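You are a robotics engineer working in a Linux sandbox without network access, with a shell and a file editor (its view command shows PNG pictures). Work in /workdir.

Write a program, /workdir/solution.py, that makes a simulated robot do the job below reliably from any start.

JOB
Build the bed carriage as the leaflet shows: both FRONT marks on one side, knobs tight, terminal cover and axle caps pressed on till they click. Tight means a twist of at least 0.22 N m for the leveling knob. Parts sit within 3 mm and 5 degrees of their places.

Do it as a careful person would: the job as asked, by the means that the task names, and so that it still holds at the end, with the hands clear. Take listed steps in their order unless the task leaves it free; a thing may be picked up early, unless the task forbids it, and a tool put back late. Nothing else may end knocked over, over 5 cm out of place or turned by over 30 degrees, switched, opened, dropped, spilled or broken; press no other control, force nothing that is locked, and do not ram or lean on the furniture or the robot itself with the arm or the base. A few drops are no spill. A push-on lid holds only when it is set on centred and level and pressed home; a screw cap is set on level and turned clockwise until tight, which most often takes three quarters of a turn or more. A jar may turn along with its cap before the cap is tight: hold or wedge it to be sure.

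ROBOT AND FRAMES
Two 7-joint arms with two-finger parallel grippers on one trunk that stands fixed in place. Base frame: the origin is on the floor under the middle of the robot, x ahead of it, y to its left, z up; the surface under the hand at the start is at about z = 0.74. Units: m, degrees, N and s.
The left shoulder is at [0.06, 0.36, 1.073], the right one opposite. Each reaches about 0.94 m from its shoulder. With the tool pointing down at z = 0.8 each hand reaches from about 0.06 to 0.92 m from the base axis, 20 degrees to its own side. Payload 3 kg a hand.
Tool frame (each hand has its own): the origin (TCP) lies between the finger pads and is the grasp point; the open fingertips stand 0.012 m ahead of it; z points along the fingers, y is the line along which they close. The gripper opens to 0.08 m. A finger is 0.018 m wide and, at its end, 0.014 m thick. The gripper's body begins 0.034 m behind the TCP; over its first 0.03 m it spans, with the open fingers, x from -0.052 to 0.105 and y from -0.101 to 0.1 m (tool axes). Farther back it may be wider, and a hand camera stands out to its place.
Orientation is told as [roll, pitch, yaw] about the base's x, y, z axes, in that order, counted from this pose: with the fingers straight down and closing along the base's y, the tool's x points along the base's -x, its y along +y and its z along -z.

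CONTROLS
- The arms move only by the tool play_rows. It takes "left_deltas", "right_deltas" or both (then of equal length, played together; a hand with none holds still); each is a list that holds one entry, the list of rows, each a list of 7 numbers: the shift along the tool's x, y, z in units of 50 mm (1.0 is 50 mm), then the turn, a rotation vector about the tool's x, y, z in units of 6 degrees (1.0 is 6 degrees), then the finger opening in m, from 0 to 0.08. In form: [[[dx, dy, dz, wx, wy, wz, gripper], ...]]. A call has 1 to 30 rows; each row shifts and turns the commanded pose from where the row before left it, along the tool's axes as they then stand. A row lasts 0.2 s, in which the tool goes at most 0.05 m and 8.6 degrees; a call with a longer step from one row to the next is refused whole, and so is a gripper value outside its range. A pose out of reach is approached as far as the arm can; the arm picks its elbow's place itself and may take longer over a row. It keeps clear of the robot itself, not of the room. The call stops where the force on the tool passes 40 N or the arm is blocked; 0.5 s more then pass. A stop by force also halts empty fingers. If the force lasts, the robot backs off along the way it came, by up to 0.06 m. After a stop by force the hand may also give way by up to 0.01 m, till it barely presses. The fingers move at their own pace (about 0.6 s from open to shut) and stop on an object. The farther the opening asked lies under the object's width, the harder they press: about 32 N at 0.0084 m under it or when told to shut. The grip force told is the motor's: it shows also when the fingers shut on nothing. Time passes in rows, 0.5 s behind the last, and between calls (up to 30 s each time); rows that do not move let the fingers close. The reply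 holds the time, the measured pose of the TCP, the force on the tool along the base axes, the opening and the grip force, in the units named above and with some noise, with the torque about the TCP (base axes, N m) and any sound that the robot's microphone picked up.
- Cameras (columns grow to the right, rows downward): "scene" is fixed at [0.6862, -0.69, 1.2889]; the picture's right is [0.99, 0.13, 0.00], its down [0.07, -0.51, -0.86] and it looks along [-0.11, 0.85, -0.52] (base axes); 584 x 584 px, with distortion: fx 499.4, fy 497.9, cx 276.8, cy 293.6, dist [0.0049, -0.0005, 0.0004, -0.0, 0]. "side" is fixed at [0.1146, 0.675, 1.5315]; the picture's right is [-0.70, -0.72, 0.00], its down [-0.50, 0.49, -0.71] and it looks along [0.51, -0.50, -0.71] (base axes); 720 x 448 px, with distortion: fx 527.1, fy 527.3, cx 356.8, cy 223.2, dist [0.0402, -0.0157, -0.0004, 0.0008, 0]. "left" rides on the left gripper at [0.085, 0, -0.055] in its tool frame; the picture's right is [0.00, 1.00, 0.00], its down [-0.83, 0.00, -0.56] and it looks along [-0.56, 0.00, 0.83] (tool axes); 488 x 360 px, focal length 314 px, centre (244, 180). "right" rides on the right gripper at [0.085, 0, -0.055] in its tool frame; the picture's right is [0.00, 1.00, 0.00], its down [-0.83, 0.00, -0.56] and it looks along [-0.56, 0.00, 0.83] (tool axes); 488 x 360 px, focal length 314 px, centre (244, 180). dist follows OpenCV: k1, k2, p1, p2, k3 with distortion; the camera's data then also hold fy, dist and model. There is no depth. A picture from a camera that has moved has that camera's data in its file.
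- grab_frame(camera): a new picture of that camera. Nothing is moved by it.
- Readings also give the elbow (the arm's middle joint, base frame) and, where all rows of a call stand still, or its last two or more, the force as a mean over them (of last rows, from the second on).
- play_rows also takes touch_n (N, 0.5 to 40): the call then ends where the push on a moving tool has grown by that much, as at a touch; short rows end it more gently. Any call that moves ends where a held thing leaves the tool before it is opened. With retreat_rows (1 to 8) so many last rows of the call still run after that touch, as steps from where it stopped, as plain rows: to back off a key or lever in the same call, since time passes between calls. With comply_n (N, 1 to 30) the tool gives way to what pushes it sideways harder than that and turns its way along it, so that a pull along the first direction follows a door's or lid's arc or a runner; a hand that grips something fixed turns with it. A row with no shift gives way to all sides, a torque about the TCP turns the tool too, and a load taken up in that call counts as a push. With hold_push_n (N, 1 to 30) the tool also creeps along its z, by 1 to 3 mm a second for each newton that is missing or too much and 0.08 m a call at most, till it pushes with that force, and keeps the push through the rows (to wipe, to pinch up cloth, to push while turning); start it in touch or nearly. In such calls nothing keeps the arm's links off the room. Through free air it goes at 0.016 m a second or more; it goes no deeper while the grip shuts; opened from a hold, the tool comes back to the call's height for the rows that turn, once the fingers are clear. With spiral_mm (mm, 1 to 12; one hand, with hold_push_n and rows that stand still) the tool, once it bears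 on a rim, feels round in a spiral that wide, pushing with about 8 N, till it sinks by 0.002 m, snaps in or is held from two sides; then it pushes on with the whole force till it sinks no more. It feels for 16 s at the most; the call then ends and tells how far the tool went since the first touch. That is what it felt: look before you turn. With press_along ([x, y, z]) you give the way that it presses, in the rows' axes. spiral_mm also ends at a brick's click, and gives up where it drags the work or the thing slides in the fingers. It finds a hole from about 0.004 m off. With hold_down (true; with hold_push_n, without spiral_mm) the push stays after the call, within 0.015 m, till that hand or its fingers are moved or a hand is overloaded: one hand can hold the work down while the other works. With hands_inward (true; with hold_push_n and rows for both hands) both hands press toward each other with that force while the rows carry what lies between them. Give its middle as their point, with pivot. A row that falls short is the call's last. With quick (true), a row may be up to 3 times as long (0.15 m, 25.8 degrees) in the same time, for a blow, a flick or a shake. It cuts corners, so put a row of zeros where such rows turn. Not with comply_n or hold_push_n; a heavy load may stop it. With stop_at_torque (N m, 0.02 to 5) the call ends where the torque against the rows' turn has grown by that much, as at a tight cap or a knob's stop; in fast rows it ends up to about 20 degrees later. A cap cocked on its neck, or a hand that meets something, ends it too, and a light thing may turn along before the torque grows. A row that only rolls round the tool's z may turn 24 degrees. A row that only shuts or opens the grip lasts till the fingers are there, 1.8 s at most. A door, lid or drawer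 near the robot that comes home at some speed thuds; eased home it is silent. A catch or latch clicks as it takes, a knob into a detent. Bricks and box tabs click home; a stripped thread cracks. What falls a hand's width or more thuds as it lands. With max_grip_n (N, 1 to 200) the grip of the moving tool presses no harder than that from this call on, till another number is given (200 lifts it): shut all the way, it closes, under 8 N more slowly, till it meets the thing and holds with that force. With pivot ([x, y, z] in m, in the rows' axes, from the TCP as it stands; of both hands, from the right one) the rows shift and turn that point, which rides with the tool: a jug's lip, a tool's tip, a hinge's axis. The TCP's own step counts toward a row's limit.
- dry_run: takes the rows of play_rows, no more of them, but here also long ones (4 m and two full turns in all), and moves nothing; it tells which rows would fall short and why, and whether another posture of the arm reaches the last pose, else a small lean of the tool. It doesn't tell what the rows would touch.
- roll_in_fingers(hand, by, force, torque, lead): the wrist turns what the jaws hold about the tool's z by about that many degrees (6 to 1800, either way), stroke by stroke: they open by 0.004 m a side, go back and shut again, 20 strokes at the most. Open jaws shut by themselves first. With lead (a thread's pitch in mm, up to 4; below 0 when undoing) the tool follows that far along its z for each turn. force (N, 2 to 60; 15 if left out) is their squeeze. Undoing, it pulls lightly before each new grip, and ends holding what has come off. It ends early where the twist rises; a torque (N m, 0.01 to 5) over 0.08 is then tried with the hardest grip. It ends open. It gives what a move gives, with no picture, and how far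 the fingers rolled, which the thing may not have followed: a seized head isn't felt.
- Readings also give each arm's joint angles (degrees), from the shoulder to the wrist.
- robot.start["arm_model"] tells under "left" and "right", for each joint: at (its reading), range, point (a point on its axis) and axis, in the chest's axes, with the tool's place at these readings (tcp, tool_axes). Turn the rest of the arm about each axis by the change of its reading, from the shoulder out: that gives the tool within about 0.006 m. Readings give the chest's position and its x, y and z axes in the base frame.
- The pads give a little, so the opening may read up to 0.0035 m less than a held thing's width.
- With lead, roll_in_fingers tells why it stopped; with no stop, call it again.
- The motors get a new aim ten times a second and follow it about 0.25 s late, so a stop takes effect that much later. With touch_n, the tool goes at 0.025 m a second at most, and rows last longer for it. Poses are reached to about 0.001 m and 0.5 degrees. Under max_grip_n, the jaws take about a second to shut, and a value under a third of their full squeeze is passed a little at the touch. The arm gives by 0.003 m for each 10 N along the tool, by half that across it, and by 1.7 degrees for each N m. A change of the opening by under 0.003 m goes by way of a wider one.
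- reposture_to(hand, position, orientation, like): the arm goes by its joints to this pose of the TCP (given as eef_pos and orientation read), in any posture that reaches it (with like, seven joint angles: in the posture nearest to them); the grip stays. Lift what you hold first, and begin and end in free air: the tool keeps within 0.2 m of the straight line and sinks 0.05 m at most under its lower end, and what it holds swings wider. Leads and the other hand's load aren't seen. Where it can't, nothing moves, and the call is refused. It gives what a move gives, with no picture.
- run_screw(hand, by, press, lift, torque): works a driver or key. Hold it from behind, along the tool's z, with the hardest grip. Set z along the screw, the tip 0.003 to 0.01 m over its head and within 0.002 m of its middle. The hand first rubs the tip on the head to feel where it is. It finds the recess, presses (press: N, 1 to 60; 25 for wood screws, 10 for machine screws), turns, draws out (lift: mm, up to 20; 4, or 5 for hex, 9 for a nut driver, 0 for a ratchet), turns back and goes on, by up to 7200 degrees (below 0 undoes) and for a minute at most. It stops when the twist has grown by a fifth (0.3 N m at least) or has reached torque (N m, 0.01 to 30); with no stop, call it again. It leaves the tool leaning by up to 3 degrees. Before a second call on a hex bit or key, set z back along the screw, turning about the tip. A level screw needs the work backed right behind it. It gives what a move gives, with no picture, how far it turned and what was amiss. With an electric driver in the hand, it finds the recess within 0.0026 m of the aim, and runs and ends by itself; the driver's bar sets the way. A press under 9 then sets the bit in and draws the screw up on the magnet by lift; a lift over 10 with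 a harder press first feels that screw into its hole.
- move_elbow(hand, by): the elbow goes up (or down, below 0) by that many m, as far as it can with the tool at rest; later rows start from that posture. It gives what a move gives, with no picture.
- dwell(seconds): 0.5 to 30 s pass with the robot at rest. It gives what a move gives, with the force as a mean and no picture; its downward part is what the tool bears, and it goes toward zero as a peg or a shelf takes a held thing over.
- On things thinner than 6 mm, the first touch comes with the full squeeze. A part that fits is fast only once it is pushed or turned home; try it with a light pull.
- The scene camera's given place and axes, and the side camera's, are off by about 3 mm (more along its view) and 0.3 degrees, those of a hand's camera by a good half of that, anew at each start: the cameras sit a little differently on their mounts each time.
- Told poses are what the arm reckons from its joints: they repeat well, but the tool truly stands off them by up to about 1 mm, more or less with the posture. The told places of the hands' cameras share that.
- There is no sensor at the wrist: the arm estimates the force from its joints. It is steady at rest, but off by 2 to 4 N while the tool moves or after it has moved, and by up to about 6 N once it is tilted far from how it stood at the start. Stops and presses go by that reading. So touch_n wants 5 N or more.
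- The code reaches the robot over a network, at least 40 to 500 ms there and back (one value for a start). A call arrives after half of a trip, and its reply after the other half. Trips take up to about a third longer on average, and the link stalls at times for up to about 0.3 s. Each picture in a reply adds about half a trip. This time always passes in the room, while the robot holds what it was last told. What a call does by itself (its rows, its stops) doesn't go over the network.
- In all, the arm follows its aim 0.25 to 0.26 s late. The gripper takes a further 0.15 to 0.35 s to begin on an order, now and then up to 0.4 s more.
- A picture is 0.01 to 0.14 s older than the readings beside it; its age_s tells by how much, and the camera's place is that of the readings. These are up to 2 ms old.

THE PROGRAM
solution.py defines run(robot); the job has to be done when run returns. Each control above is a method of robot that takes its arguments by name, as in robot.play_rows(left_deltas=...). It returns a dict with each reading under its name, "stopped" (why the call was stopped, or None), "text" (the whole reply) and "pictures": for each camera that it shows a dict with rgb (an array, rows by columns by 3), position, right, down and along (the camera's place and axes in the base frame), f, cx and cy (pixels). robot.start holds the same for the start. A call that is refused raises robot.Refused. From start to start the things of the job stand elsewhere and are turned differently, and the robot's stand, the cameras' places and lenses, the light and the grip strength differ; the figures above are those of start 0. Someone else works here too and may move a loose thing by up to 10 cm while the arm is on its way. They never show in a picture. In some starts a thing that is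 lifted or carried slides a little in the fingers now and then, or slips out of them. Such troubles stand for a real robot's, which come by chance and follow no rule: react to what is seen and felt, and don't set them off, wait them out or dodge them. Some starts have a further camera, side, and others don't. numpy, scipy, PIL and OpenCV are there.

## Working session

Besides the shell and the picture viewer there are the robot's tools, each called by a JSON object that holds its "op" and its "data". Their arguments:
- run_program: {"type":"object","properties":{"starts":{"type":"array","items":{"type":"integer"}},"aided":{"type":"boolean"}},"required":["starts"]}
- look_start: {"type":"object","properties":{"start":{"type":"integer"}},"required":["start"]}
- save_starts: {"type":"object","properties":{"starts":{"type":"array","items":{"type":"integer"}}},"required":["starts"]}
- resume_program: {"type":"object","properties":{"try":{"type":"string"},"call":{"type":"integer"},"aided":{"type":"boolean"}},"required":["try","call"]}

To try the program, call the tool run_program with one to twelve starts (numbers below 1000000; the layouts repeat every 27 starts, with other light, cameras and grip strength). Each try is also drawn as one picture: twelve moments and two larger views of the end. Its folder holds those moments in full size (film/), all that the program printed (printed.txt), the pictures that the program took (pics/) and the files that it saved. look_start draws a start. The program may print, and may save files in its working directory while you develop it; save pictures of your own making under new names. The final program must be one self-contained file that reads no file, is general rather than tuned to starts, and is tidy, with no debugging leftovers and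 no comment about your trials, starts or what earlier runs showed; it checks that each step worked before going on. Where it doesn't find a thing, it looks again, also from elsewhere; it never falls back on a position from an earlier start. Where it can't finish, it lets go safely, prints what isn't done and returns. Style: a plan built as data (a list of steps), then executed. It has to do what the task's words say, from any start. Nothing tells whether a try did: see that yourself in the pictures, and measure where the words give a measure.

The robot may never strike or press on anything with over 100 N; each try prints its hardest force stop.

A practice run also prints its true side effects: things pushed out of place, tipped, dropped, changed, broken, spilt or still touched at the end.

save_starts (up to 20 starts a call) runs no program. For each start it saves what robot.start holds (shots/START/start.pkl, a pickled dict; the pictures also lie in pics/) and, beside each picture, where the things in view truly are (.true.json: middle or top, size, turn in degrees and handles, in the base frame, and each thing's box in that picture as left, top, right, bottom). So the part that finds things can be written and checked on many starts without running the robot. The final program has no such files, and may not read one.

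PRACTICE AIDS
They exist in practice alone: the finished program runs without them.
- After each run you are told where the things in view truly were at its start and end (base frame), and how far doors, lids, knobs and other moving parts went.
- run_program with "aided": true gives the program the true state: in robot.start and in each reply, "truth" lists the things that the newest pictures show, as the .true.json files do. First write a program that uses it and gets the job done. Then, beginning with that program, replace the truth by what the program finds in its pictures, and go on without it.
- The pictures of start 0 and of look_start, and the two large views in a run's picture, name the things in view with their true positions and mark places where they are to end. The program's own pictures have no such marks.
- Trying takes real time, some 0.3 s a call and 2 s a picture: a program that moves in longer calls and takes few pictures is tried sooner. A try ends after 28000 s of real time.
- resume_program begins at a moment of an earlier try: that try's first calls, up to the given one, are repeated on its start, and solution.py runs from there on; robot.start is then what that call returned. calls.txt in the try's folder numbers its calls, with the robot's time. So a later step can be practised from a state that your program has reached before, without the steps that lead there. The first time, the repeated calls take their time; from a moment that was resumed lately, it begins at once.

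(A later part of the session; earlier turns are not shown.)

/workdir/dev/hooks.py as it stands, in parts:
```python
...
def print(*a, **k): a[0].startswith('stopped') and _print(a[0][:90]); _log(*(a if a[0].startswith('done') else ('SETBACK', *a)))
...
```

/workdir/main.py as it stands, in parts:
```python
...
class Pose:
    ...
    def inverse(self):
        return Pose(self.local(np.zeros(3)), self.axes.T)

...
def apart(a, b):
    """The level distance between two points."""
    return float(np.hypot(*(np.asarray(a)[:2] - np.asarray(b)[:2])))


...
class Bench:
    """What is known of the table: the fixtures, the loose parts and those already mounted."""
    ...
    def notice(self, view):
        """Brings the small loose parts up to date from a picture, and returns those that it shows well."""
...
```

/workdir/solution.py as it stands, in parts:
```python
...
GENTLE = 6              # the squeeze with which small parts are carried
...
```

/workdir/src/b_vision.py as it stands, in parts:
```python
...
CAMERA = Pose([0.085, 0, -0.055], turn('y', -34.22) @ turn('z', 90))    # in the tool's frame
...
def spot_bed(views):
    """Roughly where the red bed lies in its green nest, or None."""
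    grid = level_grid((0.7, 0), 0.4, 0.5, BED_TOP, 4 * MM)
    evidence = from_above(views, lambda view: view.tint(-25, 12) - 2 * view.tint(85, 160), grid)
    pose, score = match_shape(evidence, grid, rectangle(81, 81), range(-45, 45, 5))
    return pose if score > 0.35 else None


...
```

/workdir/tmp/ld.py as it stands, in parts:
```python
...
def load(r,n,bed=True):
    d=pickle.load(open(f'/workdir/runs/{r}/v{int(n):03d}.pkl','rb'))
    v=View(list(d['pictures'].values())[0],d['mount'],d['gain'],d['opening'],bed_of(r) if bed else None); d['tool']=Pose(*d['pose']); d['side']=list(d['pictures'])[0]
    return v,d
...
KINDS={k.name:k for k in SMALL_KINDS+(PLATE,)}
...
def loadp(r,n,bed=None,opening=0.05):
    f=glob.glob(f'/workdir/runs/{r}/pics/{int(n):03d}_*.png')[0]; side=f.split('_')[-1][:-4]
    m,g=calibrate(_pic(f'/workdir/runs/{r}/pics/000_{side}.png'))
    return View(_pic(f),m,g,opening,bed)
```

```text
truly, at the end (base frame, m): silicone spacer middle [0.648, -0.008, 0.762], turned -85.0 degrees; silicone spacer middle [0.772, -0.008, 0.762], turned -15.0 degrees; silicone spacer middle [0.772, 0.128, 0.762], turned -142.0 degrees; silicone spacer middle [0.648, 0.128, 0.762], turned -44.0 degrees; carriage plate middle [0.71, 0.06, 0.785], turned -90.0 degrees; guide wheel middle [0.711, 0.04, 0.786], turned 123.0 degrees; guide wheel middle [0.684, 0.08, 0.786], turned -97.0 degrees; guide wheel middle [0.738, 0.08, 0.786], turned 65.0 degrees; terminal cover middle [0.779, 0.06, 0.76], turned 90.0 degrees; leveling knob middle [0.772, -0.008, 0.783], turned -116.0 degrees; leveling knob middle [0.648, 0.127, 0.783], turned -90.0 degrees; leveling knob middle [0.772, 0.128, 0.783], turned -83.0 degrees; leveling knob middle [0.648, -0.009, 0.783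], turned -155.0 degrees; axle cap middle [0.737, 0.08, 0.798], turned 123.0 degrees; axle cap middle [0.683, 0.08, 0.798], turned -128.0 degrees; axle cap middle [0.71, 0.04, 0.798], turned 107.0 degrees
done: survey the table
done: mount the terminal cover at (69, 0)
done: mount the silicone spacer at (62, 68)
done: mount the silicone spacer at (62, -68)
done: mount the silicone spacer at (-62, -68)
done: mount the silicone spacer at (-62, 68)
done: bring in the leveling knobs
done: bring in the guide wheels
done: bring in the axle caps
done: mount the carriage plate at (0, 0)
done: mount the leveling knob at (62, 68)
done: tighten the leveling knob at (62, 68)
done: mount the leveling knob at (62, -68)
done: tighten the leveling knob at (62, -68)
done: mount the leveling knob at (-62, -68)
done: tighten the leveling knob at (-62, -68)
done: mount the leveling knob at (-62, 68)
done: tighten the leveling knob at (-62, 68)
done: mount the guide wheel at (27, 20)
done: mount the guide wheel at (0, -20)
done: mount the guide wheel at (-27, 20)
done: mount the axle cap at (27, 20)
done: mount the axle cap at (0, -20)
done: mount the axle cap at (-27, 20)

start 167: the program ran to its end; ended at 841 s after 389 calls; force stops 0; side effects: none; picture: runs/023_start167/film.png
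truly, at the start (base frame, m): silicone spacer middle [0.499, 0.335, 0.749], turned -96.0 degrees; silicone spacer middle [0.789, 0.198, 0.749], turned 149.0 degrees; silicone spacer middle [0.493, 0.454, 0.749], turned 29.0 degrees; silicone spacer middle [0.683, 0.477, 0.749], turned 147.0 degrees; carriage plate middle [0.649, 0.342, 0.772], turned 26.0 degrees; guide wheel middle [0.512, 0.218, 0.745], turned -24.0 degrees; guide wheel middle [0.514, -0.038, 0.745], turned -112.0 degrees; guide wheel middle [0.683, -0.336, 0.745], turned -123.0 degrees; terminal cover middle [0.511, 0.154, 0.747], turned 93.0 degrees; leveling knob middle [0.523, -0.135, 0.747], turned -74.0 degrees; leveling knob middle [0.519, -0.197, 0.747], turned -89.0 degrees; leveling knob middle [0.582, -0.086, 0.747], turned -80.0 degrees; leveling knob middle [0.678, -0.244, 0.747], turned 94.0 degrees; axle cap middle [0.675, -0.143, 0.747], turned -115.0 degrees; axle cap middle [0.624, -0.155, 0.747], turned -105.0 degrees; axle cap middle [0.713, -0.198, 0.747], turned -81.0 degrees
truly, at the end (base frame, m): silicone spacer middle [0.598, -0.009, 0.762], turned -127.0 degrees; silicone spacer middle [0.723, 0.128, 0.762], turned 151.0 degrees; silicone spacer middle [0.598, 0.128, 0.762], turned -19.0 degrees; silicone spacer middle [0.723, -0.008, 0.762], turned 72.0 degrees; carriage plate middle [0.661, 0.06, 0.785], turned -90.0 degrees; guide wheel middle [0.661, 0.041, 0.786], turned -59.0 degrees; guide wheel middle [0.688, 0.08, 0.786], turned -82.0 degrees; guide wheel middle [0.634, 0.08, 0.786], turned -79.0 degrees; terminal cover middle [0.729, 0.059, 0.76], turned 89.0 degrees; leveling knob middle [0.722, -0.009, 0.783], turned -95.0 degrees; leveling knob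 middle [0.598, -0.009, 0.783], turned -114.0 degrees; leveling knob middle [0.722, 0.127, 0.783], turned -85.0 degrees; leveling knob middle [0.598, 0.127, 0.783], turned 83.0 degrees; axle cap middle [0.688, 0.08, 0.798], turned -86.0 degrees; axle cap middle [0.661, 0.04, 0.798], turned -75.0 degrees; axle cap middle [0.634, 0.08, 0.798], turned -51.0 degrees
done: survey the table
done: mount the terminal cover at (69, 0)
done: mount the silicone spacer at (62, 68)
done: mount the silicone spacer at (62, -68)
done: mount the silicone spacer at (-62, -68)
done: mount the silicone spacer at (-62, 68)
done: bring in the leveling knobs
done: bring in the guide wheels
done: bring in the axle caps
done: mount the carriage plate at (0, 0)
done: mount the leveling knob at (62, 68)
done: tighten the leveling knob at (62, 68)
done: mount the leveling knob at (62, -68)
done: tighten the leveling knob at (62, -68)
done: mount the leveling knob at (-62, -68)
done: tighten the leveling knob at (-62, -68)
done: mount the leveling knob at (-62, 68)
done: tighten the leveling knob at (-62, 68)
done: mount the guide wheel at (27, 20)
done: mount the guide wheel at (0, -20)
done: mount the guide wheel at (-27, 20)
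done: mount the axle cap at (27, 20)
done: mount the axle cap at (0, -20)
done: mount the axle cap at (-27, 20)

start 168: the program ran to its end; ended at 931 s after 411 calls; force stops 0; side effects: none; picture: runs/023_start168/film.png
truly, at the start (base frame, m): silicone spacer middle [0.609, 0.058, 0.749], turned -147.0 degrees; silicone spacer middle [0.559, -0.194, 0.749], turned -51.0 degrees; silicone spacer middle [0.559, 0.324, 0.749], turned -93.0 degrees; silicone spacer middle [0.551, 0.244, 0.749], turned 16.0 degrees; carriage plate middle [0.695, 0.194, 0.772], turned -72.0 degrees; guide wheel middle [0.56, -0.112, 0.745], turned -36.0 degrees; guide wheel middle [0.583, -0.445, 0.745], turned -22.0 degrees; guide wheel middle [0.745, -0.251, 0.745], turned 22.0 degrees; terminal cover middle [0.556, 0.012, 0.747], turned 23.0 degrees; leveling knob middle [0.553, -0.276, 0.747], turned -84.0 degrees; leveling knob middle [0.574, -0.341, 0.747], turned -99.0 degrees; leveling knob middle [0.687, -0.26, 0.747], turned 171.0 degrees; leveling knob middle [0.668, -0.379, 0.747], turned -85.0 degrees; axle cap middle [0.85, -0.22, 0.747], turned -111.0 degrees; axle cap middle [0.863, -0.334, 0.747], turned -103.0 degrees; axle cap middle [0.812, -0.269, 0.747], turned -55.0 degrees
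truly, at the end (base frame, m): silicone spacer middle [0.772, -0.023, 0.762], turned -143.0 degrees; silicone spacer middle [0.772, -0.159, 0.762], turned -50.0 degrees; silicone spacer middle [0.648, -0.023, 0.762], turned -125.0 degrees; silicone spacer middle [0.649, -0.159, 0.762], turned -14.0 degrees; carriage plate middle [0.71, -0.09, 0.785], turned -90.0 degrees; guide wheel middle [0.737, -0.071, 0.786], turned -51.0 degrees; guide wheel middle [0.683, -0.07, 0.786], turned 9.0 degrees; guide wheel middle [0.71, -0.111, 0.786], turned 38.0 degrees; terminal cover middle [0.779, -0.09, 0.76], turned -90.0 degrees; leveling knob middle [0.772, -0.159, 0.783], turned -135.0 degrees; leveling knob middle [0.648, -0.159, 0.783], turned -129.0 degrees; leveling knob middle [0.772, -0.022, 0.783], turned 158.0 degrees; leveling knob middle [0.648, -0.023, 0.783], turned -161.0 degrees; axle cap middle [0.71, -0.11, 0.798], turned -96.0 degrees; axle cap middle [0.683, -0.07, 0.798], turned -72.0 degrees; axle cap middle [0.737, -0.07, 0.798], turned -10.0 degrees
done: survey the table
done: mount the terminal cover at (69, 0)
done: mount the silicone spacer at (62, 68)
done: mount the silicone spacer at (62, -68)
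done: mount the silicone spacer at (-62, -68)
done: mount the silicone spacer at (-62, 68)
done: bring in the leveling knobs
done: bring in the guide wheels
done: bring in the axle caps
done: mount the carriage plate at (0, 0)
done: mount the leveling knob at (62, 68)
done: tighten the leveling knob at (62, 68)
mount the leveling knob at (62, -68): the fingers did not shut on the leveling knob
done: mount the leveling knob at (62, -68)
done: tighten the leveling knob at (62, -68)
done: mount the leveling knob at (-62, -68)
done: tighten the leveling knob at (-62, -68)
done: mount the leveling knob at (-62, 68)
done: tighten the leveling knob at (-62, 68)
done: mount the guide wheel at (27, 20)
done: mount the guide wheel at (0, -20)
done: mount the guide wheel at (-27, 20)
done: mount the axle cap at (27, 20)
done: mount the axle cap at (0, -20)
done: mount the axle cap at (-27, 20)

start 170: the program ran to its end; ended at 801 s after 401 calls; force stops 0; side effects: none; picture: runs/023_start170/film.png
truly, at the start (base frame, m): silicone spacer middle [0.512, 0.064, 0.749], turned -172.0 degrees; silicone spacer middle [0.483, 0.347, 0.749], turned -114.0 degrees; silicone spacer middle [0.519, 0.195, 0.749], turned -12.0 degrees; silicone spacer middle [0.562, 0.34, 0.749], turned -100.0 degrees; carriage plate middle [0.708, 0.319, 0.772], turned 52.0 degrees; guide wheel middle [0.693, -0.346, 0.745], turned 27.0 degrees; guide wheel middle [0.514, 0.009, 0.745], turned -37.0 degrees; guide wheel middle [0.864, -0.129, 0.745], turned 52.0 degrees; terminal cover middle [0.519, 0.147, 0.747], turned -1.0 degrees; leveling knob middle [0.501, -0.078, 0.747], turned -9.0 degrees; leveling knob middle [0.643, -0.268, 0.747], turned -94.0 degrees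; leveling knob middle [0.555, -0.134, 0.747], turned -82.0 degrees; leveling knob middle [0.653, -0.172, 0.747], turned -58.0 degrees; axle cap middle [0.628, -0.112, 0.747], turned -81.0 degrees; axle cap middle [0.646, -0.224, 0.747], turned -85.0 degrees; axle cap middle [0.729, -0.201, 0.747], turned -79.0 degrees
truly, at the end (base frame, m): silicone spacer middle [0.722, -0.008, 0.762], turned -172.0 degrees; silicone spacer middle [0.598, 0.128, 0.762], turned -145.0 degrees; silicone spacer middle [0.598, -0.008, 0.762], turned -26.0 degrees; silicone spacer middle [0.722, 0.128, 0.762], turned -115.0 degrees; carriage plate middle [0.66, 0.06, 0.785], turned -90.0 degrees; guide wheel middle [0.66, 0.04, 0.786], turned 57.0 degrees; guide wheel middle [0.687, 0.08, 0.786], turned -38.0 degrees; guide wheel middle [0.633, 0.08, 0.786], turned 71.0 degrees; terminal cover middle [0.729, 0.059, 0.76], turned 90.0 degrees; leveling knob middle [0.722, 0.127, 0.783], turned -21.0 degrees; leveling knob middle [0.598, 0.127, 0.783], turned -120.0 degrees; leveling knob middle [0.722, -0.009, 0.783], turned -107.0 degrees; leveling knob middle [0.598, -0.009, 0.783], turned -89.0 degrees; axle cap middle [0.633, 0.08, 0.798], turned -36.0 degrees; axle cap middle [0.66, 0.04, 0.798], turned -70.0 degrees; axle cap middle [0.687, 0.08, 0.798], turned -64.0 degrees
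done: survey the table
mount the terminal cover at (69, 0): the fingers did not shut on the terminal cover
done: mount the terminal cover at (69, 0)
done: mount the silicone spacer at (62, 68)
done: mount the silicone spacer at (62, -68)
done: mount the silicone spacer at (-62, -68)
done: mount the silicone spacer at (-62, 68)
done: bring in the leveling knobs
done: bring in the guide wheels
done: bring in the axle caps
done: mount the carriage plate at (0, 0)
done: mount the leveling knob at (62, 68)
done: tighten the leveling knob at (62, 68)
done: mount the leveling knob at (62, -68)
done: tighten the leveling knob at (62, -68)
done: mount the leveling knob at (-62, -68)
done: tighten the leveling knob at (-62, -68)
done: mount the leveling knob at (-62, 68)
done: tighten the leveling knob at (-62, 68)
done: mount the guide wheel at (27, 20)
done: mount the guide wheel at (0, -20)
done: mount the guide wheel at (-27, 20)
done: mount the axle cap at (27, 20)
done: mount the axle cap at (0, -20)
done: mount the axle cap at (-27, 20)

start 171: the program ran to its end; ended at 1312 s after 548 calls; force stops 0; side effects: none; picture: runs/023_start171/film.png
truly, at the start (base frame, m): silicone spacer middle [0.797, 0.101, 0.749], turned -133.0 degrees; silicone spacer middle [0.604, 0.043, 0.749], turned -147.0 degrees; silicone spacer middle [0.65, 0.165, 0.749], turned 141.0 degrees; silicone spacer middle [0.643, 0.018, 0.749], turned -148.0 degrees; carriage plate middle [0.746, 0.3, 0.769], turned -59.0 degrees; guide wheel middle [0.859, -0.402, 0.745], turned -58.0 degrees; guide wheel middle [0.613, -0.064, 0.745], turned -57.0 degrees; guide wheel middle [0.595, -0.361, 0.745], turned 32.0 degrees; terminal cover middle [0.716, 0.113,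 0.747], turned 176.0 degrees; leveling knob middle [0.602, -0.138, 0.747], turned -92.0 degrees; leveling knob middle [0.641, -0.271, 0.747], turned -75.0 degrees; leveling knob middle [0.717, -0.216, 0.747], turned -75.0 degrees; leveling knob middle [0.76, -0.287, 0.747], turned -109.0 degrees; axle cap middle [0.904, -0.194, 0.747], turned -180.0 degrees; axle cap middle [0.863, -0.229, 0.747], turned -96.0 degrees; axle cap middle [0.892, -0.302, 0.747], turned -93.0 degrees
truly, at the end (base frame, m): silicone spacer middle [0.822, 0.028, 0.762], turned -147.0 degrees; silicone spacer middle [0.822, -0.108, 0.762], turned -163.0 degrees; silicone spacer middle [0.698, 0.028, 0.762], turned 109.0 degrees; silicone spacer middle [0.697, -0.108, 0.762], turned -135.0 degrees; carriage plate middle [0.76, -0.04, 0.785], turned -90.0 degrees; guide wheel middle [0.733, -0.02, 0.786], turned -43.0 degrees; guide wheel middle [0.787, -0.02, 0.786], turned -12.0 degrees; guide wheel middle [0.76, -0.06, 0.786], turned 62.0 degrees; terminal cover middle [0.829, -0.041, 0.76], turned 90.0 degrees; leveling knob middle [0.822, 0.027, 0.783], turned -103.0 degrees; leveling knob middle [0.698, 0.027, 0.783], turned 123.0 degrees; leveling knob middle [0.822, -0.109, 0.783], turned -117.0 degrees; leveling knob middle [0.698, -0.109, 0.783], turned -134.0 degrees; axle cap middle [0.733, -0.02, 0.798], turned -60.0 degrees; axle cap middle [0.787, -0.02, 0.798], turned -142.0 degrees; axle cap middle [0.76, -0.06, 0.798], turned -63.0 degrees
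done: survey the table
done: mount the terminal cover at (69, 0)
done: mount the silicone spacer at (62, 68)
done: mount the silicone spacer at (62, -68)
done: mount the silicone spacer at (-62, -68)
mount the silicone spacer at (-62, 68): the silicone spacer left the fingers
done: mount the silicone spacer at (-62, 68)
done: bring in the leveling knobs
done: bring in the guide wheels
done: bring in the axle caps
done: mount the carriage plate at (0, 0)
done: mount the leveling knob at (62, 68)
done: tighten the leveling knob at (62, 68)
done: mount the leveling knob at (62, -68)
done: tighten the leveling knob at (62, -68)
mount the leveling knob at (-62, -68): the leveling knob left the fingers
done: mount the leveling knob at (-62, -68)
done: tighten the leveling knob at (-62, -68)
done: mount the leveling knob at (-62, 68)
done: tighten the leveling knob at (-62, 68)
done: mount the guide wheel at (27, 20)
done: mount the guide wheel at (0, -20)
done: mount the guide wheel at (-27, 20)
done: mount the axle cap at (27, 20)
done: mount the axle cap at (0, -20)
done: mount the axle cap at (-27, 20)

start 172: the program ran to its end; ended at 1121 s after 502 calls; force stops 0; side effects: none; picture: runs/023_start172/film.png
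truly, at the start (base frame, m): silicone spacer middle [0.826, 0.231, 0.749], turned 16.0 degrees; silicone spacer middle [0.693, 0.201, 0.749], turned -172.0 degrees; silicone spacer middle [0.736, 0.196, 0.749], turned 87.0 degrees; silicone spacer middle [0.649, 0.189, 0.749], turned -162.0 degrees; carriage plate middle [0.66, 0.49, 0.754], turned 76.0 degrees; guide wheel middle [0.706, -0.297, 0.745], turned -153.0 degrees; guide wheel middle [0.758, -0.267, 0.745], turned -54.0 degrees; guide wheel middle [0.742, -0.111, 0.745], turned -46.0 degrees; terminal cover middle [0.582, 0.178, 0.747], turned 10.0 degrees; leveling knob middle [0.57, -0.063, 0.747], turned -81.0 degrees; leveling knob middle [0.595, -0.194, 0.747], turned -100.0 degrees; leveling knob middle [0.579, -0.136, 0.747], turned -103.0 degrees; leveling knob middle [0.701, -0.187, 0.747], turned -100.0 degrees; axle cap middle [0.845, -0.017, 0.747], turned -100.0 degrees; axle cap middle [0.67, -0.123, 0.747], turned -119.0 degrees; axle cap middle [0.852, -0.216, 0.747], turned -119.0 degrees
truly, at the end (base frame, m): silicone spacer middle [0.648, 0.129, 0.762], turned -33.0 degrees; silicone spacer middle [0.772, -0.008, 0.762], turned 143.0 degrees; silicone spacer middle [0.772, 0.129, 0.762], turned 85.0 degrees; silicone spacer middle [0.648, -0.007, 0.762], turned -132.0 degrees; carriage plate middle [0.711, 0.061, 0.785], turned -90.0 degrees; guide wheel middle [0.684, 0.081, 0.786], turned -121.0 degrees; guide wheel middle [0.711, 0.041, 0.786], turned -27.0 degrees; guide wheel middle [0.738, 0.081, 0.786], turned 14.0 degrees; terminal cover middle [0.779, 0.06, 0.76], turned 90.0 degrees; leveling knob middle [0.772, -0.008, 0.783], turned -128.0 degrees; leveling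 knob middle [0.648, -0.008, 0.783], turned -127.0 degrees; leveling knob middle [0.772, 0.128, 0.783], turned -122.0 degrees; leveling knob middle [0.648, 0.128, 0.783], turned -109.0 degrees; axle cap middle [0.738, 0.081, 0.798], turned 94.0 degrees; axle cap middle [0.711, 0.041, 0.798], turned -119.0 degrees; axle cap middle [0.684, 0.081, 0.798], turned -104.0 degrees
done: survey the table
done: mount the terminal cover at (69, 0)
done: mount the silicone spacer at (62, 68)
mount the silicone spacer at (62, -68): the fingers did not shut on the silicone spacer
done: mount the silicone spacer at (62, -68)
done: mount the silicone spacer at (-62, -68)
done: mount the silicone spacer at (-62, 68)
done: bring in the leveling knobs
done: bring in the guide wheels
done: bring in the axle caps
done: mount the carriage plate at (0, 0)
done: mount the leveling knob at (62, 68)
done: tighten the leveling knob at (62, 68)
done: mount the leveling knob at (62, -68)
done: tighten the leveling knob at (62, -68)
done: mount the leveling knob at (-62, -68)
done: tighten the leveling knob at (-62, -68)
done: mount the leveling knob at (-62, 68)
done: tighten the leveling knob at (-62, 68)
done: mount the guide wheel at (27, 20)
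done: mount the guide wheel at (0, -20)
done: mount the guide wheel at (-27, 20)
done: mount the axle cap at (27, 20)
done: mount the axle cap at (0, -20)
done: mount the axle cap at (-27, 20)

start 174: the program ran to its end; ended at 1282 s after 652 calls; force stops 0; side effects: none; picture: runs/023_start174/film.png
truly, at the start (base frame, m): silicone spacer middle [0.662, 0.165, 0.749], turned 142.0 degrees; silicone spacer middle [0.664, 0.236, 0.749], turned 118.0 degrees; silicone spacer middle [0.79, 0.378, 0.749], turned -138.0 degrees; silicone spacer middle [0.673, 0.309, 0.749], turned 119.0 degrees; carriage plate middle [0.808, 0.242, 0.772], turned 110.0 degrees; guide wheel middle [0.648, -0.033, 0.745], turned -124.0 degrees; guide wheel middle [0.626, -0.126, 0.745], turned -176.0 degrees; guide wheel middle [0.754, -0.178, 0.745], turned 37.0 degrees; terminal cover middle [0.673, 0.055, 0.747], turned -151.0 degrees; leveling knob middle [0.701, -0.128, 0.747], turned -95.0 degrees; leveling knob middle [0.785, -0.311, 0.747], turned -27.0 degrees; leveling knob middle [0.695, -0.202, 0.747], turned -70.0 degrees; leveling knob middle [0.762, -0.233, 0.747], turned -96.0 degrees; axle cap middle [0.862, -0.155, 0.747], turned -65.0 degrees; axle cap middle [0.872, -0.194, 0.747], turned -81.0 degrees; axle cap middle [0.811, -0.192, 0.747], turned 141.0 degrees
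truly, at the end (base frame, m): silicone spacer middle [0.872, 0.078, 0.762], turned -24.0 degrees; silicone spacer middle [0.872, -0.057, 0.762], turned 117.0 degrees; silicone spacer middle [0.748, -0.057, 0.762], turned -167.0 degrees; silicone spacer middle [0.748, 0.078, 0.762], turned 88.0 degrees; carriage plate middle [0.81, 0.01, 0.785], turned -90.0 degrees; guide wheel middle [0.81, -0.01, 0.786], turned -124.0 degrees; guide wheel middle [0.837, 0.03, 0.786], turned -163.0 degrees; guide wheel middle [0.783, 0.029, 0.786], turned 45.0 degrees; terminal cover middle [0.879, 0.01, 0.76], turned -90.0 degrees; leveling knob middle [0.872, 0.078, 0.783], turned -175.0 degrees; leveling knob middle [0.748, -0.058, 0.783], turned -49.0 degrees; leveling knob middle [0.872, -0.058, 0.783], turned 57.0 degrees; leveling knob middle [0.748, 0.078, 0.783], turned -162.0 degrees; axle cap middle [0.81, -0.01, 0.798], turned -50.0 degrees; axle cap middle [0.783, 0.03, 0.798], turned -66.0 degrees; axle cap middle [0.837, 0.03, 0.798], turned -129.0 degrees
done: survey the table
done: mount the terminal cover at (69, 0)
done: mount the silicone spacer at (62, 68)
done: mount the silicone spacer at (62, -68)
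done: mount the silicone spacer at (-62, -68)
done: mount the silicone spacer at (-62, 68)
done: bring in the leveling knobs
done: bring in the guide wheels
done: bring in the axle caps
done: mount the carriage plate at (0, 0)
done: mount the leveling knob at (62, 68)
done: tighten the leveling knob at (62, 68)
done: mount the leveling knob at (62, -68)
done: tighten the leveling knob at (62, -68)
done: mount the leveling knob at (-62, -68)
done: tighten the leveling knob at (-62, -68)
done: mount the leveling knob at (-62, 68)
done: tighten the leveling knob at (-62, 68)
done: mount the guide wheel at (27, 20)
done: mount the guide wheel at (0, -20)
done: mount the guide wheel at (-27, 20)
done: mount the axle cap at (27, 20)
done: mount the axle cap at (0, -20)
done: mount the axle cap at (-27, 20)

start 175: the program ran to its end; ended at 1020 s after 442 calls; force stops 0; side effects: none; picture: runs/023_start175/film.png
truly, at the start (base frame, m): silicone spacer middle [0.633, 0.489, 0.749], turned -43.0 degrees; silicone spacer middle [0.701, 0.197, 0.749], turned -65.0 degrees; silicone spacer middle [0.793, 0.173, 0.749], turned -166.0 degrees; silicone spacer middle [0.656, 0.232, 0.749], turned 96.0 degrees; carriage plate middle [0.616, 0.351, 0.766], turned -91.0 degrees; guide wheel middle [0.744, -0.095, 0.745], turned -123.0 degrees; guide wheel middle [0.653, -0.318, 0.745], turned -78.0 degrees; guide wheel middle [0.828, -0.208, 0.745], turned 161.0 degrees; terminal cover middle [0.605, 0.187, 0.747], turned 22.0 degrees; leveling knob middle [0.552, -0.081, 0.747], turned -73.0 degrees; leveling knob middle [0.593, -0.162, 0.747], turned -96.0 degrees; leveling knob middle [0.668, -0.123, 0.747], turned 29.0 degrees; leveling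 knob middle [0.668, -0.223, 0.747], turned -65.0 degrees; axle cap middle [0.798, -0.119, 0.747], turned -67.0 degrees; axle cap middle [0.796, -0.076, 0.747], turned -76.0 degrees; axle cap middle [0.745, -0.177, 0.747], turned -117.0 degrees
truly, at the end (base frame, m): silicone spacer middle [0.772, -0.008, 0.762], turned -58.0 degrees; silicone spacer middle [0.772, 0.128, 0.762], turned -64.0 degrees; silicone spacer middle [0.648, 0.128, 0.762], turned -107.0 degrees; silicone spacer middle [0.648, -0.007, 0.762], turned 126.0 degrees; carriage plate middle [0.711, 0.06, 0.785], turned -90.0 degrees; guide wheel middle [0.738, 0.08, 0.786], turned -63.0 degrees; guide wheel middle [0.711, 0.04, 0.786], turned 13.0 degrees; guide wheel middle [0.683, 0.08, 0.786], turned -124.0 degrees; terminal cover middle [0.779, 0.06, 0.76], turned 90.0 degrees; leveling knob middle [0.648, -0.008, 0.783], turned -99.0 degrees; leveling knob middle [0.772, -0.008, 0.783], turned -125.0 degrees; leveling knob middle [0.772, 0.128, 0.783], turned -3.0 degrees; leveling knob middle [0.648, 0.128, 0.783], turned -91.0 degrees; axle cap middle [0.711, 0.04, 0.798], turned -22.0 degrees; axle cap middle [0.684, 0.08, 0.798], turned -46.0 degrees; axle cap middle [0.738, 0.08, 0.798], turned -57.0 degrees
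done: survey the table
done: mount the terminal cover at (69, 0)
done: mount the silicone spacer at (62, 68)
done: mount the silicone spacer at (62, -68)
done: mount the silicone spacer at (-62, -68)
done: mount the silicone spacer at (-62, 68)
done: bring in the leveling knobs
done: bring in the guide wheels
done: bring in the axle caps
done: mount the carriage plate at (0, 0)
done: mount the leveling knob at (62, 68)
done: tighten the leveling knob at (62, 68)
done: mount the leveling knob at (62, -68)
done: tighten the leveling knob at (62, -68)
done: mount the leveling knob at (-62, -68)
done: tighten the leveling knob at (-62, -68)
done: mount the leveling knob at (-62, 68)
done: tighten the leveling knob at (-62, 68)
done: mount the guide wheel at (27, 20)
done: mount the guide wheel at (0, -20)
done: mount the guide wheel at (-27, 20)
done: mount the axle cap at (27, 20)
done: mount the axle cap at (0, -20)
done: mount the axle cap at (-27, 20)

start 177: the program ran to its end; ended at 1091 s after 488 calls; force stops 0; side effects: none; picture: runs/023_start177/film.png
truly, at the start (base frame, m): silicone spacer middle [0.65, -0.073, 0.749], turned -81.0 degrees; silicone spacer middle [0.698, 0.433, 0.749], turned 144.0 degrees; silicone spacer middle [0.633, 0.266, 0.749], turned 144.0 degrees; silicone spacer middle [0.81, 0.43, 0.749], turned 129.0 degrees; carriage plate middle [0.742, 0.284, 0.772], turned -106.0 degrees; guide wheel middle [0.672, -0.269, 0.745], turned -180.0 degrees; guide wheel middle [0.6, 0.111, 0.745], turned -151.0 degrees; guide wheel middle [0.782, -0.109, 0.745], turned 153.0 degrees; terminal cover middle [0.687, 0.214, 0.747], turned 69.0 degrees; leveling knob middle [0.6, -0.032, 0.747], turned -99.0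 degrees; leveling knob middle [0.64, -0.139, 0.747], turned -110.0 degrees; leveling knob middle [0.718, -0.124, 0.747], turned -95.0 degrees; leveling knob middle [0.774, -0.245, 0.747], turned -122.0 degrees; axle cap middle [0.779, -0.069, 0.747], turned -84.0 degrees; axle cap middle [0.834, -0.094, 0.747], turned -147.0 degrees; axle cap middle [0.825, -0.14, 0.747], turned -59.0 degrees
truly, at the end (base frame, m): silicone spacer middle [0.822, -0.007, 0.762], turned -95.0 degrees; silicone spacer middle [0.698, 0.129, 0.762], turned 128.0 degrees; silicone spacer middle [0.698, -0.007, 0.762], turned 128.0 degrees; silicone spacer middle [0.822, 0.129, 0.762], turned 117.0 degrees; carriage plate middle [0.761, 0.061, 0.785], turned -90.0 degrees; guide wheel middle [0.733, 0.081, 0.786], turned -180.0 degrees; guide wheel middle [0.788, 0.081, 0.786], turned -135.0 degrees; guide wheel middle [0.76, 0.041, 0.786], turned 138.0 degrees; terminal cover middle [0.829, 0.06, 0.76], turned 90.0 degrees; leveling knob middle [0.822, 0.128, 0.783], turned -133.0 degrees; leveling knob middle [0.698, -0.008, 0.783], turned -147.0 degrees; leveling knob middle [0.822, -0.008, 0.783], turned -133.0 degrees; leveling knob middle [0.698, 0.128, 0.783], turned -139.0 degrees; axle cap middle [0.761, 0.041, 0.798], turned -144.0 degrees; axle cap middle [0.734, 0.081, 0.798], turned -147.0 degrees; axle cap middle [0.788, 0.081, 0.798], turned -44.0 degrees
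done: survey the table
done: mount the terminal cover at (69, 0)
done: mount the silicone spacer at (62, 68)
done: mount the silicone spacer at (62, -68)
done: mount the silicone spacer at (-62, -68)
done: mount the silicone spacer at (-62, 68)
done: bring in the leveling knobs
done: bring in the guide wheels
done: bring in the axle caps
done: mount the carriage plate at (0, 0)
done: mount the leveling knob at (62, 68)
done: tighten the leveling knob at (62, 68)
done: mount the leveling knob at (62, -68)
done: tighten the leveling knob at (62, -68)
done: mount the leveling knob at (-62, -68)
done: tighten the leveling knob at (-62, -68)
done: mount the leveling knob at (-62, 68)
done: tighten the leveling knob at (-62, 68)
done: mount the guide wheel at (27, 20)
done: mount the guide wheel at (0, -20)
done: mount the guide wheel at (-27, 20)
done: mount the axle cap at (27, 20)
done: mount the axle cap at (0, -20)
done: mount the axle cap at (-27, 20)
```

```bash
cd /workdir && cp solution.py solution_023_clean.py
for s in 162 164 168 170 172; do echo "== $s"; grep -n "grab_frame" runs/023_start$s/calls.txt | wc -l; done; head -24 runs/023_start164/calls.txt | cut -c1-160; ls runs/023_start164/pics | grep png | head -22 | tr '\n' ' '; cat tmp/sp.py
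```

```text
== 162
106
== 164
73
== 168
80
== 170
76
== 172
93
1 2.2 s play_rows
2 3.2 s play_rows
3 3.4 s grab_frame
4 4.9 s play_rows
5 5.0 s grab_frame
6 6.7 s play_rows
7 6.8 s grab_frame
8 8.1 s play_rows
9 10.9 s play_rows
10 11.1 s grab_frame
11 12.6 s play_rows
12 12.7 s grab_frame
13 14.2 s play_rows
14 14.3 s grab_frame
15 20.5 s play_rows
16 20.7 s grab_frame
17 22.2 s play_rows
18 24.7 s play_rows
19 28.1 s play_rows
20 29.3 s play_rows
21 30.6 s play_rows
22 32.4 s play_rows
23 32.5 s grab_frame
24 34.1 s play_rows
000_left.png 000_right.png 000_scene.png 000_side.png 003_left.png 005_left.png 008_left.png 012_right.png 014_right.png 016_right.png 019_right.png 027_right.png 030_right.png 032_right.png 036_left.png 038_left.png 040_left.png 043_left.png 046_left.png 048_left.png 051_left.png 058_left.png import sys,glob,numpy as np,cv2
out,cols,scale,run=sys.argv[1],int(sys.argv[2]),float(sys.argv[3]),sys.argv[4]
ims=[]
for n in sys.argv[5:]:
    f=glob.glob(f'/workdir/runs/{run}/pics/{int(n):03d}_*.png')[0]
    im=cv2.resize(cv2.imread(f),None,fx=scale,fy=scale,interpolation=cv2.INTER_CUBIC); cv2.putText(im,f.split('/')[-1],(4,14),0,0.5,(0,255,255),1);ims.append(im)
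while len(ims)%cols: ims.append(ims[0]*0)
cv2.imwrite(out,np.vstack([np.hstack(ims[i:i+cols]) for i in range(0,len(ims),cols)]))
```

View /workdir/runs/023_start171/film.png

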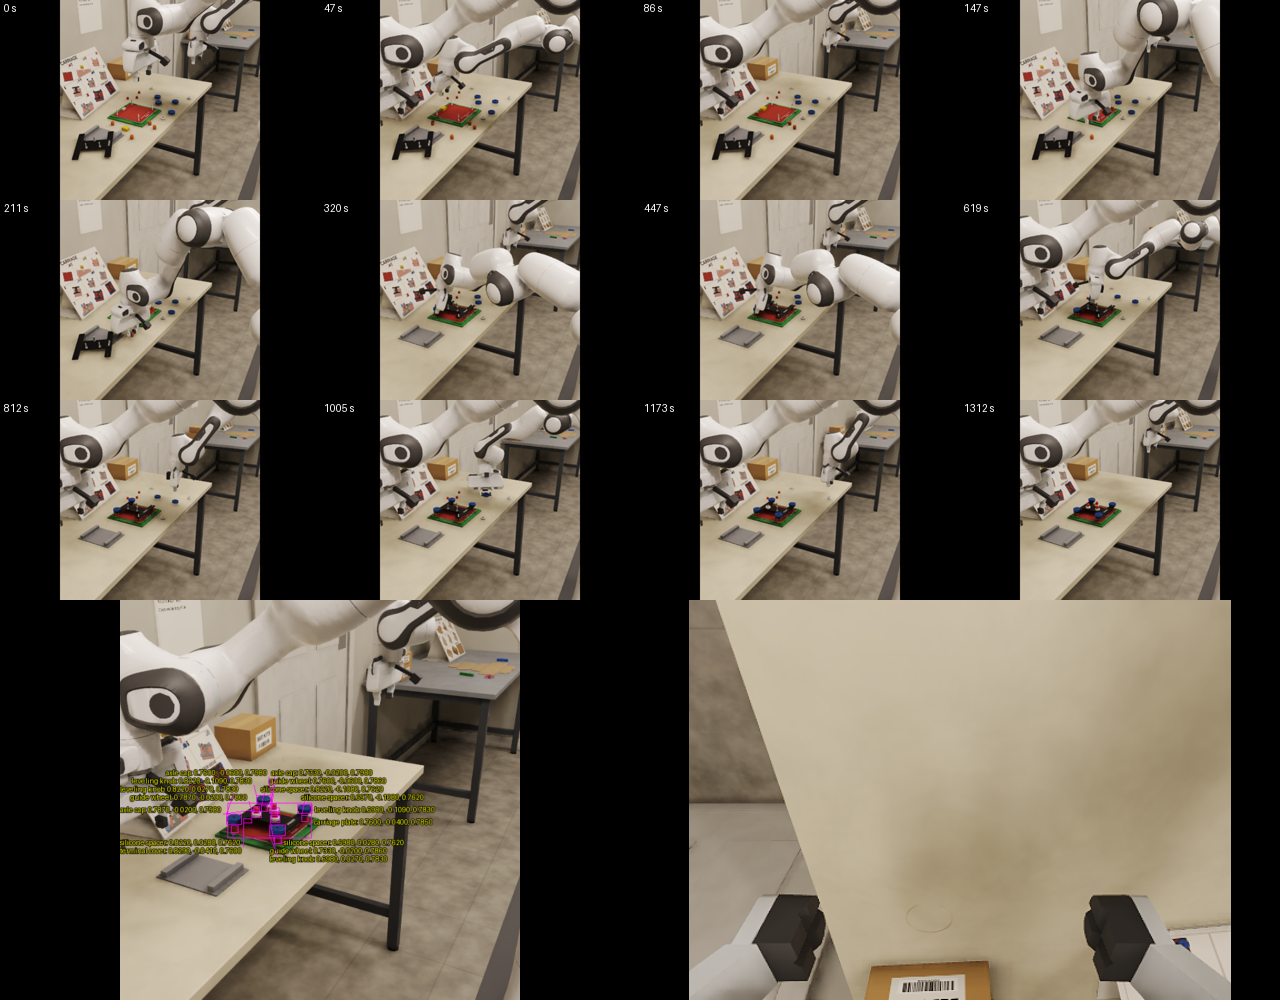

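```bash
cd /workdir/tmp && cat > x1.py <<'EOF'
from ld import *
for r,kn in [a.split(':') for a in sys.argv[1:]]:
    kind=[k for n,k in KINDS.items() if kn in n][0]
    F=sorted(glob.glob(f'/workdir/runs/{r}/pics/*.json'),key=lambda f:int(f.split('/')[-1].split('_')[0]))
    F=[(int(f.split('/')[-1].split('_')[0]),json.load(open(f))['position']) for f in F if '/000_' not in f]
    high=[i for i,(n,p) in enumerate(F) if p[2]>1.05]
    for i in [i for i in high if i-1 not in high and i>0]:
        look=loadp(r,F[i-1][0]); sweep=[loadp(r,F[j][0],opening=.08) for j in range(i,i+6)]
        bed=spot_bed([loadp(r,F[j][0],opening=.08) for j in range(6)])
        a,b=Bench(bed),Bench(bed); A=[t for t in a.notice(look) if t.kind is kind]; B=[t for v in sweep for t in b.notice(v) if t.kind is kind]
        tool=look.eye*CAMERA.inverse()
        if A:
            t=min(A,key=lambda t:apart(t.pose.at,tool.at))
            print(r,kn,'look',F[i-1][0],t.pose.at[:2]*1e3,'under hand by',round(apart(t.pose.at,tool.at)*1e3),'| afterwards',sorted({(round(apart(u.pose.at,t.pose.at)*1e3)) for u in B})[:3])
EOF
python3 x1.py 023_start162:wheel 023_start164:cover 023_start168:knob 023_start170:cover 023_start172:spacer
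```

```text
023_start162 wheel look 408 [512.   79.4] under hand by 4 | afterwards [58, 287, 388]
023_start164 cover look 19 [519.6  98.2] under hand by 2 | afterwards [54]
023_start168 knob look 178 [ 553.1 -277.2] under hand by 3 | afterwards [55, 68, 154]
023_start170 cover look 20 [519.9 147.1] under hand by 2 | afterwards [30]
023_start172 spacer look 53 [826.1 231.9] under hand by 3 | afterwards [94, 113, 136]
```

{"op": "run_program", "data": {"starts": [165,169,173,176,178,179,180,181,182,183,186,188]}}

```text
start 165: the program ran to its end; ended at 1081 s after 491 calls; force stops 0; side effects: none; picture: runs/024_start165/film.png
truly, at the start (base frame, m): silicone spacer middle [0.825, 0.027, 0.749], turned -56.0 degrees; silicone spacer middle [0.627, -0.021, 0.749], turned -98.0 degrees; silicone spacer middle [0.569, 0.337, 0.749], turned 167.0 degrees; silicone spacer middle [0.685, 0.35, 0.749], turned 26.0 degrees; carriage plate middle [0.681, 0.255, 0.765], turned -8.0 degrees; guide wheel middle [0.86, -0.215, 0.745], turned 28.0 degrees; guide wheel middle [0.59, -0.066, 0.745], turned 132.0 degrees; guide wheel middle [0.768, -0.202, 0.745], turned 15.0 degrees; terminal cover middle [0.617, 0.026, 0.747], turned -143.0 degrees; leveling knob middle [0.635, -0.275, 0.747], turned -90.0 degrees; leveling knob middle [0.635, -0.345, 0.747], turned -90.0 degrees; leveling knob middle [0.705, -0.275, 0.747], turned -90.0 degrees; leveling knob middle [0.701, -0.362, 0.747], turned -141.0 degrees; axle cap middle [0.835, -0.26, 0.747], turned -90.0 degrees; axle cap middle [0.818, -0.33, 0.747], turned 97.0 degrees; axle cap middle [0.835, -0.38, 0.747], turned -90.0 degrees
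truly, at the end (base frame, m): silicone spacer middle [0.698, -0.022, 0.762], turned -26.0 degrees; silicone spacer middle [0.822, -0.022, 0.762], turned -68.0 degrees; silicone spacer middle [0.823, -0.158, 0.762], turned 109.0 degrees; silicone spacer middle [0.698, -0.158, 0.762], turned 42.0 degrees; carriage plate middle [0.761, -0.089, 0.785], turned -90.0 degrees; guide wheel middle [0.734, -0.07, 0.786], turned 57.0 degrees; guide wheel middle [0.788, -0.069, 0.786], turned 135.0 degrees; guide wheel middle [0.761, -0.109, 0.786], turned -60.0 degrees; terminal cover middle [0.829, -0.09, 0.76], turned 90.0 degrees; leveling knob middle [0.822, -0.158, 0.783], turned -127.0 degrees; leveling knob middle [0.698, -0.022, 0.783], turned -98.0 degrees; leveling knob middle [0.822, -0.022, 0.783], turned -71.0 degrees; leveling knob middle [0.698, -0.158, 0.783], turned -162.0 degrees; axle cap middle [0.734, -0.069, 0.798], turned -45.0 degrees; axle cap middle [0.788, -0.069, 0.798], turned -173.0 degrees; axle cap middle [0.761, -0.109, 0.798], turned -1.0 degrees
done: survey the table
done: mount the terminal cover at (69, 0)
done: mount the silicone spacer at (62, 68)
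done: mount the silicone spacer at (62, -68)
done: mount the silicone spacer at (-62, -68)
done: mount the silicone spacer at (-62, 68)
done: bring in the leveling knobs
done: bring in the guide wheels
done: bring in the axle caps
done: mount the carriage plate at (0, 0)
done: mount the leveling knob at (62, 68)
done: tighten the leveling knob at (62, 68)
done: mount the leveling knob at (62, -68)
done: tighten the leveling knob at (62, -68)
done: mount the leveling knob at (-62, -68)
done: tighten the leveling knob at (-62, -68)
done: mount the leveling knob at (-62, 68)
done: tighten the leveling knob at (-62, 68)
done: mount the guide wheel at (27, 20)
done: mount the guide wheel at (0, -20)
mount the guide wheel at (-27, 20): the fingers did not shut on the guide wheel
done: mount the guide wheel at (-27, 20)
done: mount the axle cap at (27, 20)
done: mount the axle cap at (0, -20)
done: mount the axle cap at (-27, 20)

start 169: the program ran to its end; ended at 778 s after 388 calls; force stops 0; side effects: none; picture: runs/024_start169/film.png
truly, at the start (base frame, m): silicone spacer middle [0.631, 0.144, 0.749], turned -8.0 degrees; silicone spacer middle [0.712, 0.096, 0.749], turned 145.0 degrees; silicone spacer middle [0.545, 0.357, 0.749], turned -117.0 degrees; silicone spacer middle [0.454, 0.063, 0.749], turned -29.0 degrees; carriage plate middle [0.509, 0.302, 0.767], turned -172.0 degrees; guide wheel middle [0.661, -0.389, 0.745], turned 168.0 degrees; guide wheel middle [0.736, -0.087, 0.745], turned -116.0 degrees; guide wheel middle [0.757, -0.302, 0.745], turned 5.0 degrees; terminal cover middle [0.48, 0.12, 0.747], turned -90.0 degrees; leveling knob middle [0.485, -0.225, 0.747], turned -90.0 degrees; leveling knob middle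 [0.485, -0.295, 0.747], turned -90.0 degrees; leveling knob middle [0.555, -0.225, 0.747], turned -90.0 degrees; leveling knob middle [0.555, -0.295, 0.747], turned -90.0 degrees; axle cap middle [0.685, -0.21, 0.747], turned -90.0 degrees; axle cap middle [0.667, -0.287, 0.747], turned 105.0 degrees; axle cap middle [0.685, -0.33, 0.747], turned -90.0 degrees
truly, at the end (base frame, m): silicone spacer middle [0.671, 0.028, 0.762], turned -22.0 degrees; silicone spacer middle [0.547, -0.107, 0.762], turned 106.0 degrees; silicone spacer middle [0.547, 0.029, 0.762], turned -147.0 degrees; silicone spacer middle [0.671, -0.107, 0.762], turned -44.0 degrees; carriage plate middle [0.61, -0.04, 0.785], turned -90.0 degrees; guide wheel middle [0.583, -0.02, 0.786], turned -148.0 degrees; guide wheel middle [0.637, -0.02, 0.786], turned -74.0 degrees; guide wheel middle [0.61, -0.06, 0.786], turned 66.0 degrees; terminal cover middle [0.679, -0.04, 0.76], turned -90.0 degrees; leveling knob middle [0.672, -0.108, 0.783], turned -113.0 degrees; leveling knob middle [0.548, 0.028, 0.783], turned -98.0 degrees; leveling knob middle [0.671, 0.028, 0.783], turned -112.0 degrees; leveling knob middle [0.548, -0.108, 0.783], turned -99.0 degrees; axle cap middle [0.583, -0.02, 0.798], turned -75.0 degrees; axle cap middle [0.637, -0.02, 0.798], turned 150.0 degrees; axle cap middle [0.61, -0.06, 0.798], turned -44.0 degrees
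done: survey the table
done: mount the terminal cover at (69, 0)
done: mount the silicone spacer at (62, 68)
done: mount the silicone spacer at (62, -68)
done: mount the silicone spacer at (-62, -68)
done: mount the silicone spacer at (-62, 68)
done: bring in the leveling knobs
done: bring in the guide wheels
done: bring in the axle caps
done: mount the carriage plate at (0, 0)
done: mount the leveling knob at (62, 68)
done: tighten the leveling knob at (62, 68)
done: mount the leveling knob at (62, -68)
done: tighten the leveling knob at (62, -68)
done: mount the leveling knob at (-62, -68)
done: tighten the leveling knob at (-62, -68)
done: mount the leveling knob at (-62, 68)
done: tighten the leveling knob at (-62, 68)
done: mount the guide wheel at (27, 20)
done: mount the guide wheel at (0, -20)
done: mount the guide wheel at (-27, 20)
done: mount the axle cap at (27, 20)
done: mount the axle cap at (0, -20)
done: mount the axle cap at (-27, 20)

start 173: the program ran to its end; ended at 805 s after 405 calls; force stops 0; side effects: none; picture: runs/024_start173/film.png
truly, at the start (base frame, m): silicone spacer middle [0.591, 0.483, 0.749], turned 166.0 degrees; silicone spacer middle [0.566, 0.448, 0.749], turned -164.0 degrees; silicone spacer middle [0.623, 0.288, 0.749], turned -6.0 degrees; silicone spacer middle [0.57, 0.372, 0.749], turned -146.0 degrees; carriage plate middle [0.75, 0.445, 0.758], turned 101.0 degrees; guide wheel middle [0.857, -0.022, 0.745], turned 136.0 degrees; guide wheel middle [0.666, -0.257, 0.745], turned -2.0 degrees; guide wheel middle [0.821, -0.175, 0.745], turned -170.0 degrees; terminal cover middle [0.561, 0.226, 0.747], turned -94.0 degrees; leveling knob middle [0.578, -0.035, 0.747], turned -70.0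 degrees; leveling knob middle [0.582, -0.157, 0.747], turned -151.0 degrees; leveling knob middle [0.646, -0.048, 0.747], turned -88.0 degrees; leveling knob middle [0.741, -0.134, 0.747], turned -85.0 degrees; axle cap middle [0.851, 0.027, 0.747], turned -97.0 degrees; axle cap middle [0.796, -0.102, 0.747], turned -81.0 degrees; axle cap middle [0.8, -0.061, 0.747], turned -128.0 degrees
truly, at the end (base frame, m): silicone spacer middle [0.649, 0.179, 0.762], turned 135.0 degrees; silicone spacer middle [0.649, 0.043, 0.762], turned 150.0 degrees; silicone spacer middle [0.772, 0.179, 0.762], turned -21.0 degrees; silicone spacer middle [0.772, 0.043, 0.762], turned -161.0 degrees; carriage plate middle [0.71, 0.111, 0.785], turned -90.0 degrees; guide wheel middle [0.683, 0.131, 0.786], turned 106.0 degrees; guide wheel middle [0.71, 0.091, 0.786], turned 14.0 degrees; guide wheel middle [0.737, 0.131, 0.786], turned -156.0 degrees; terminal cover middle [0.779, 0.11, 0.76], turned -91.0 degrees; leveling knob middle [0.648, 0.042, 0.783], turned -121.0 degrees; leveling knob middle [0.772, 0.042, 0.783], turned -157.0 degrees; leveling knob middle [0.772, 0.178, 0.783], turned -131.0 degrees; leveling knob middle [0.648, 0.178, 0.783], turned -94.0 degrees; axle cap middle [0.737, 0.131, 0.798], turned 68.0 degrees; axle cap middle [0.71, 0.091, 0.798], turned -51.0 degrees; axle cap middle [0.683, 0.131, 0.798], turned -142.0 degrees
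done: survey the table
done: mount the terminal cover at (69, 0)
done: mount the silicone spacer at (62, 68)
done: mount the silicone spacer at (62, -68)
done: mount the silicone spacer at (-62, -68)
done: mount the silicone spacer at (-62, 68)
done: bring in the leveling knobs
done: bring in the guide wheels
done: bring in the axle caps
done: mount the carriage plate at (0, 0)
mount the leveling knob at (62, 68): the fingers did not shut on the leveling knob
done: mount the leveling knob at (62, 68)
done: tighten the leveling knob at (62, 68)
done: mount the leveling knob at (62, -68)
done: tighten the leveling knob at (62, -68)
done: mount the leveling knob at (-62, -68)
done: tighten the leveling knob at (-62, -68)
done: mount the leveling knob at (-62, 68)
done: tighten the leveling knob at (-62, 68)
done: mount the guide wheel at (27, 20)
done: mount the guide wheel at (0, -20)
done: mount the guide wheel at (-27, 20)
done: mount the axle cap at (27, 20)
done: mount the axle cap at (0, -20)
done: mount the axle cap at (-27, 20)

start 176: the program ran to its end; ended at 736 s after 389 calls; force stops 0; side effects: none; picture: runs/024_start176/film.png
truly, at the start (base frame, m): silicone spacer middle [0.555, 0.504, 0.749], turned 81.0 degrees; silicone spacer middle [0.464, 0.194, 0.749], turned -33.0 degrees; silicone spacer middle [0.516, 0.603, 0.749], turned 102.0 degrees; silicone spacer middle [0.69, 0.502, 0.749], turned -53.0 degrees; carriage plate middle [0.646, 0.406, 0.772], turned -38.0 degrees; guide wheel middle [0.668, 0.267, 0.745], turned 12.0 degrees; guide wheel middle [0.753, -0.104, 0.745], turned -82.0 degrees; guide wheel middle [0.636, -0.211, 0.745], turned 59.0 degrees; terminal cover middle [0.457, 0.094, 0.747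], turned 157.0 degrees; leveling knob middle [0.454, -0.064, 0.747], turned -77.0 degrees; leveling knob middle [0.528, -0.2, 0.747], turned -97.0 degrees; leveling knob middle [0.539, -0.053, 0.747], turned -123.0 degrees; leveling knob middle [0.56, -0.117, 0.747], turned -91.0 degrees; axle cap middle [0.783, -0.011, 0.747], turned -100.0 degrees; axle cap middle [0.683, -0.118, 0.747], turned -104.0 degrees; axle cap middle [0.806, -0.162, 0.747], turned -121.0 degrees
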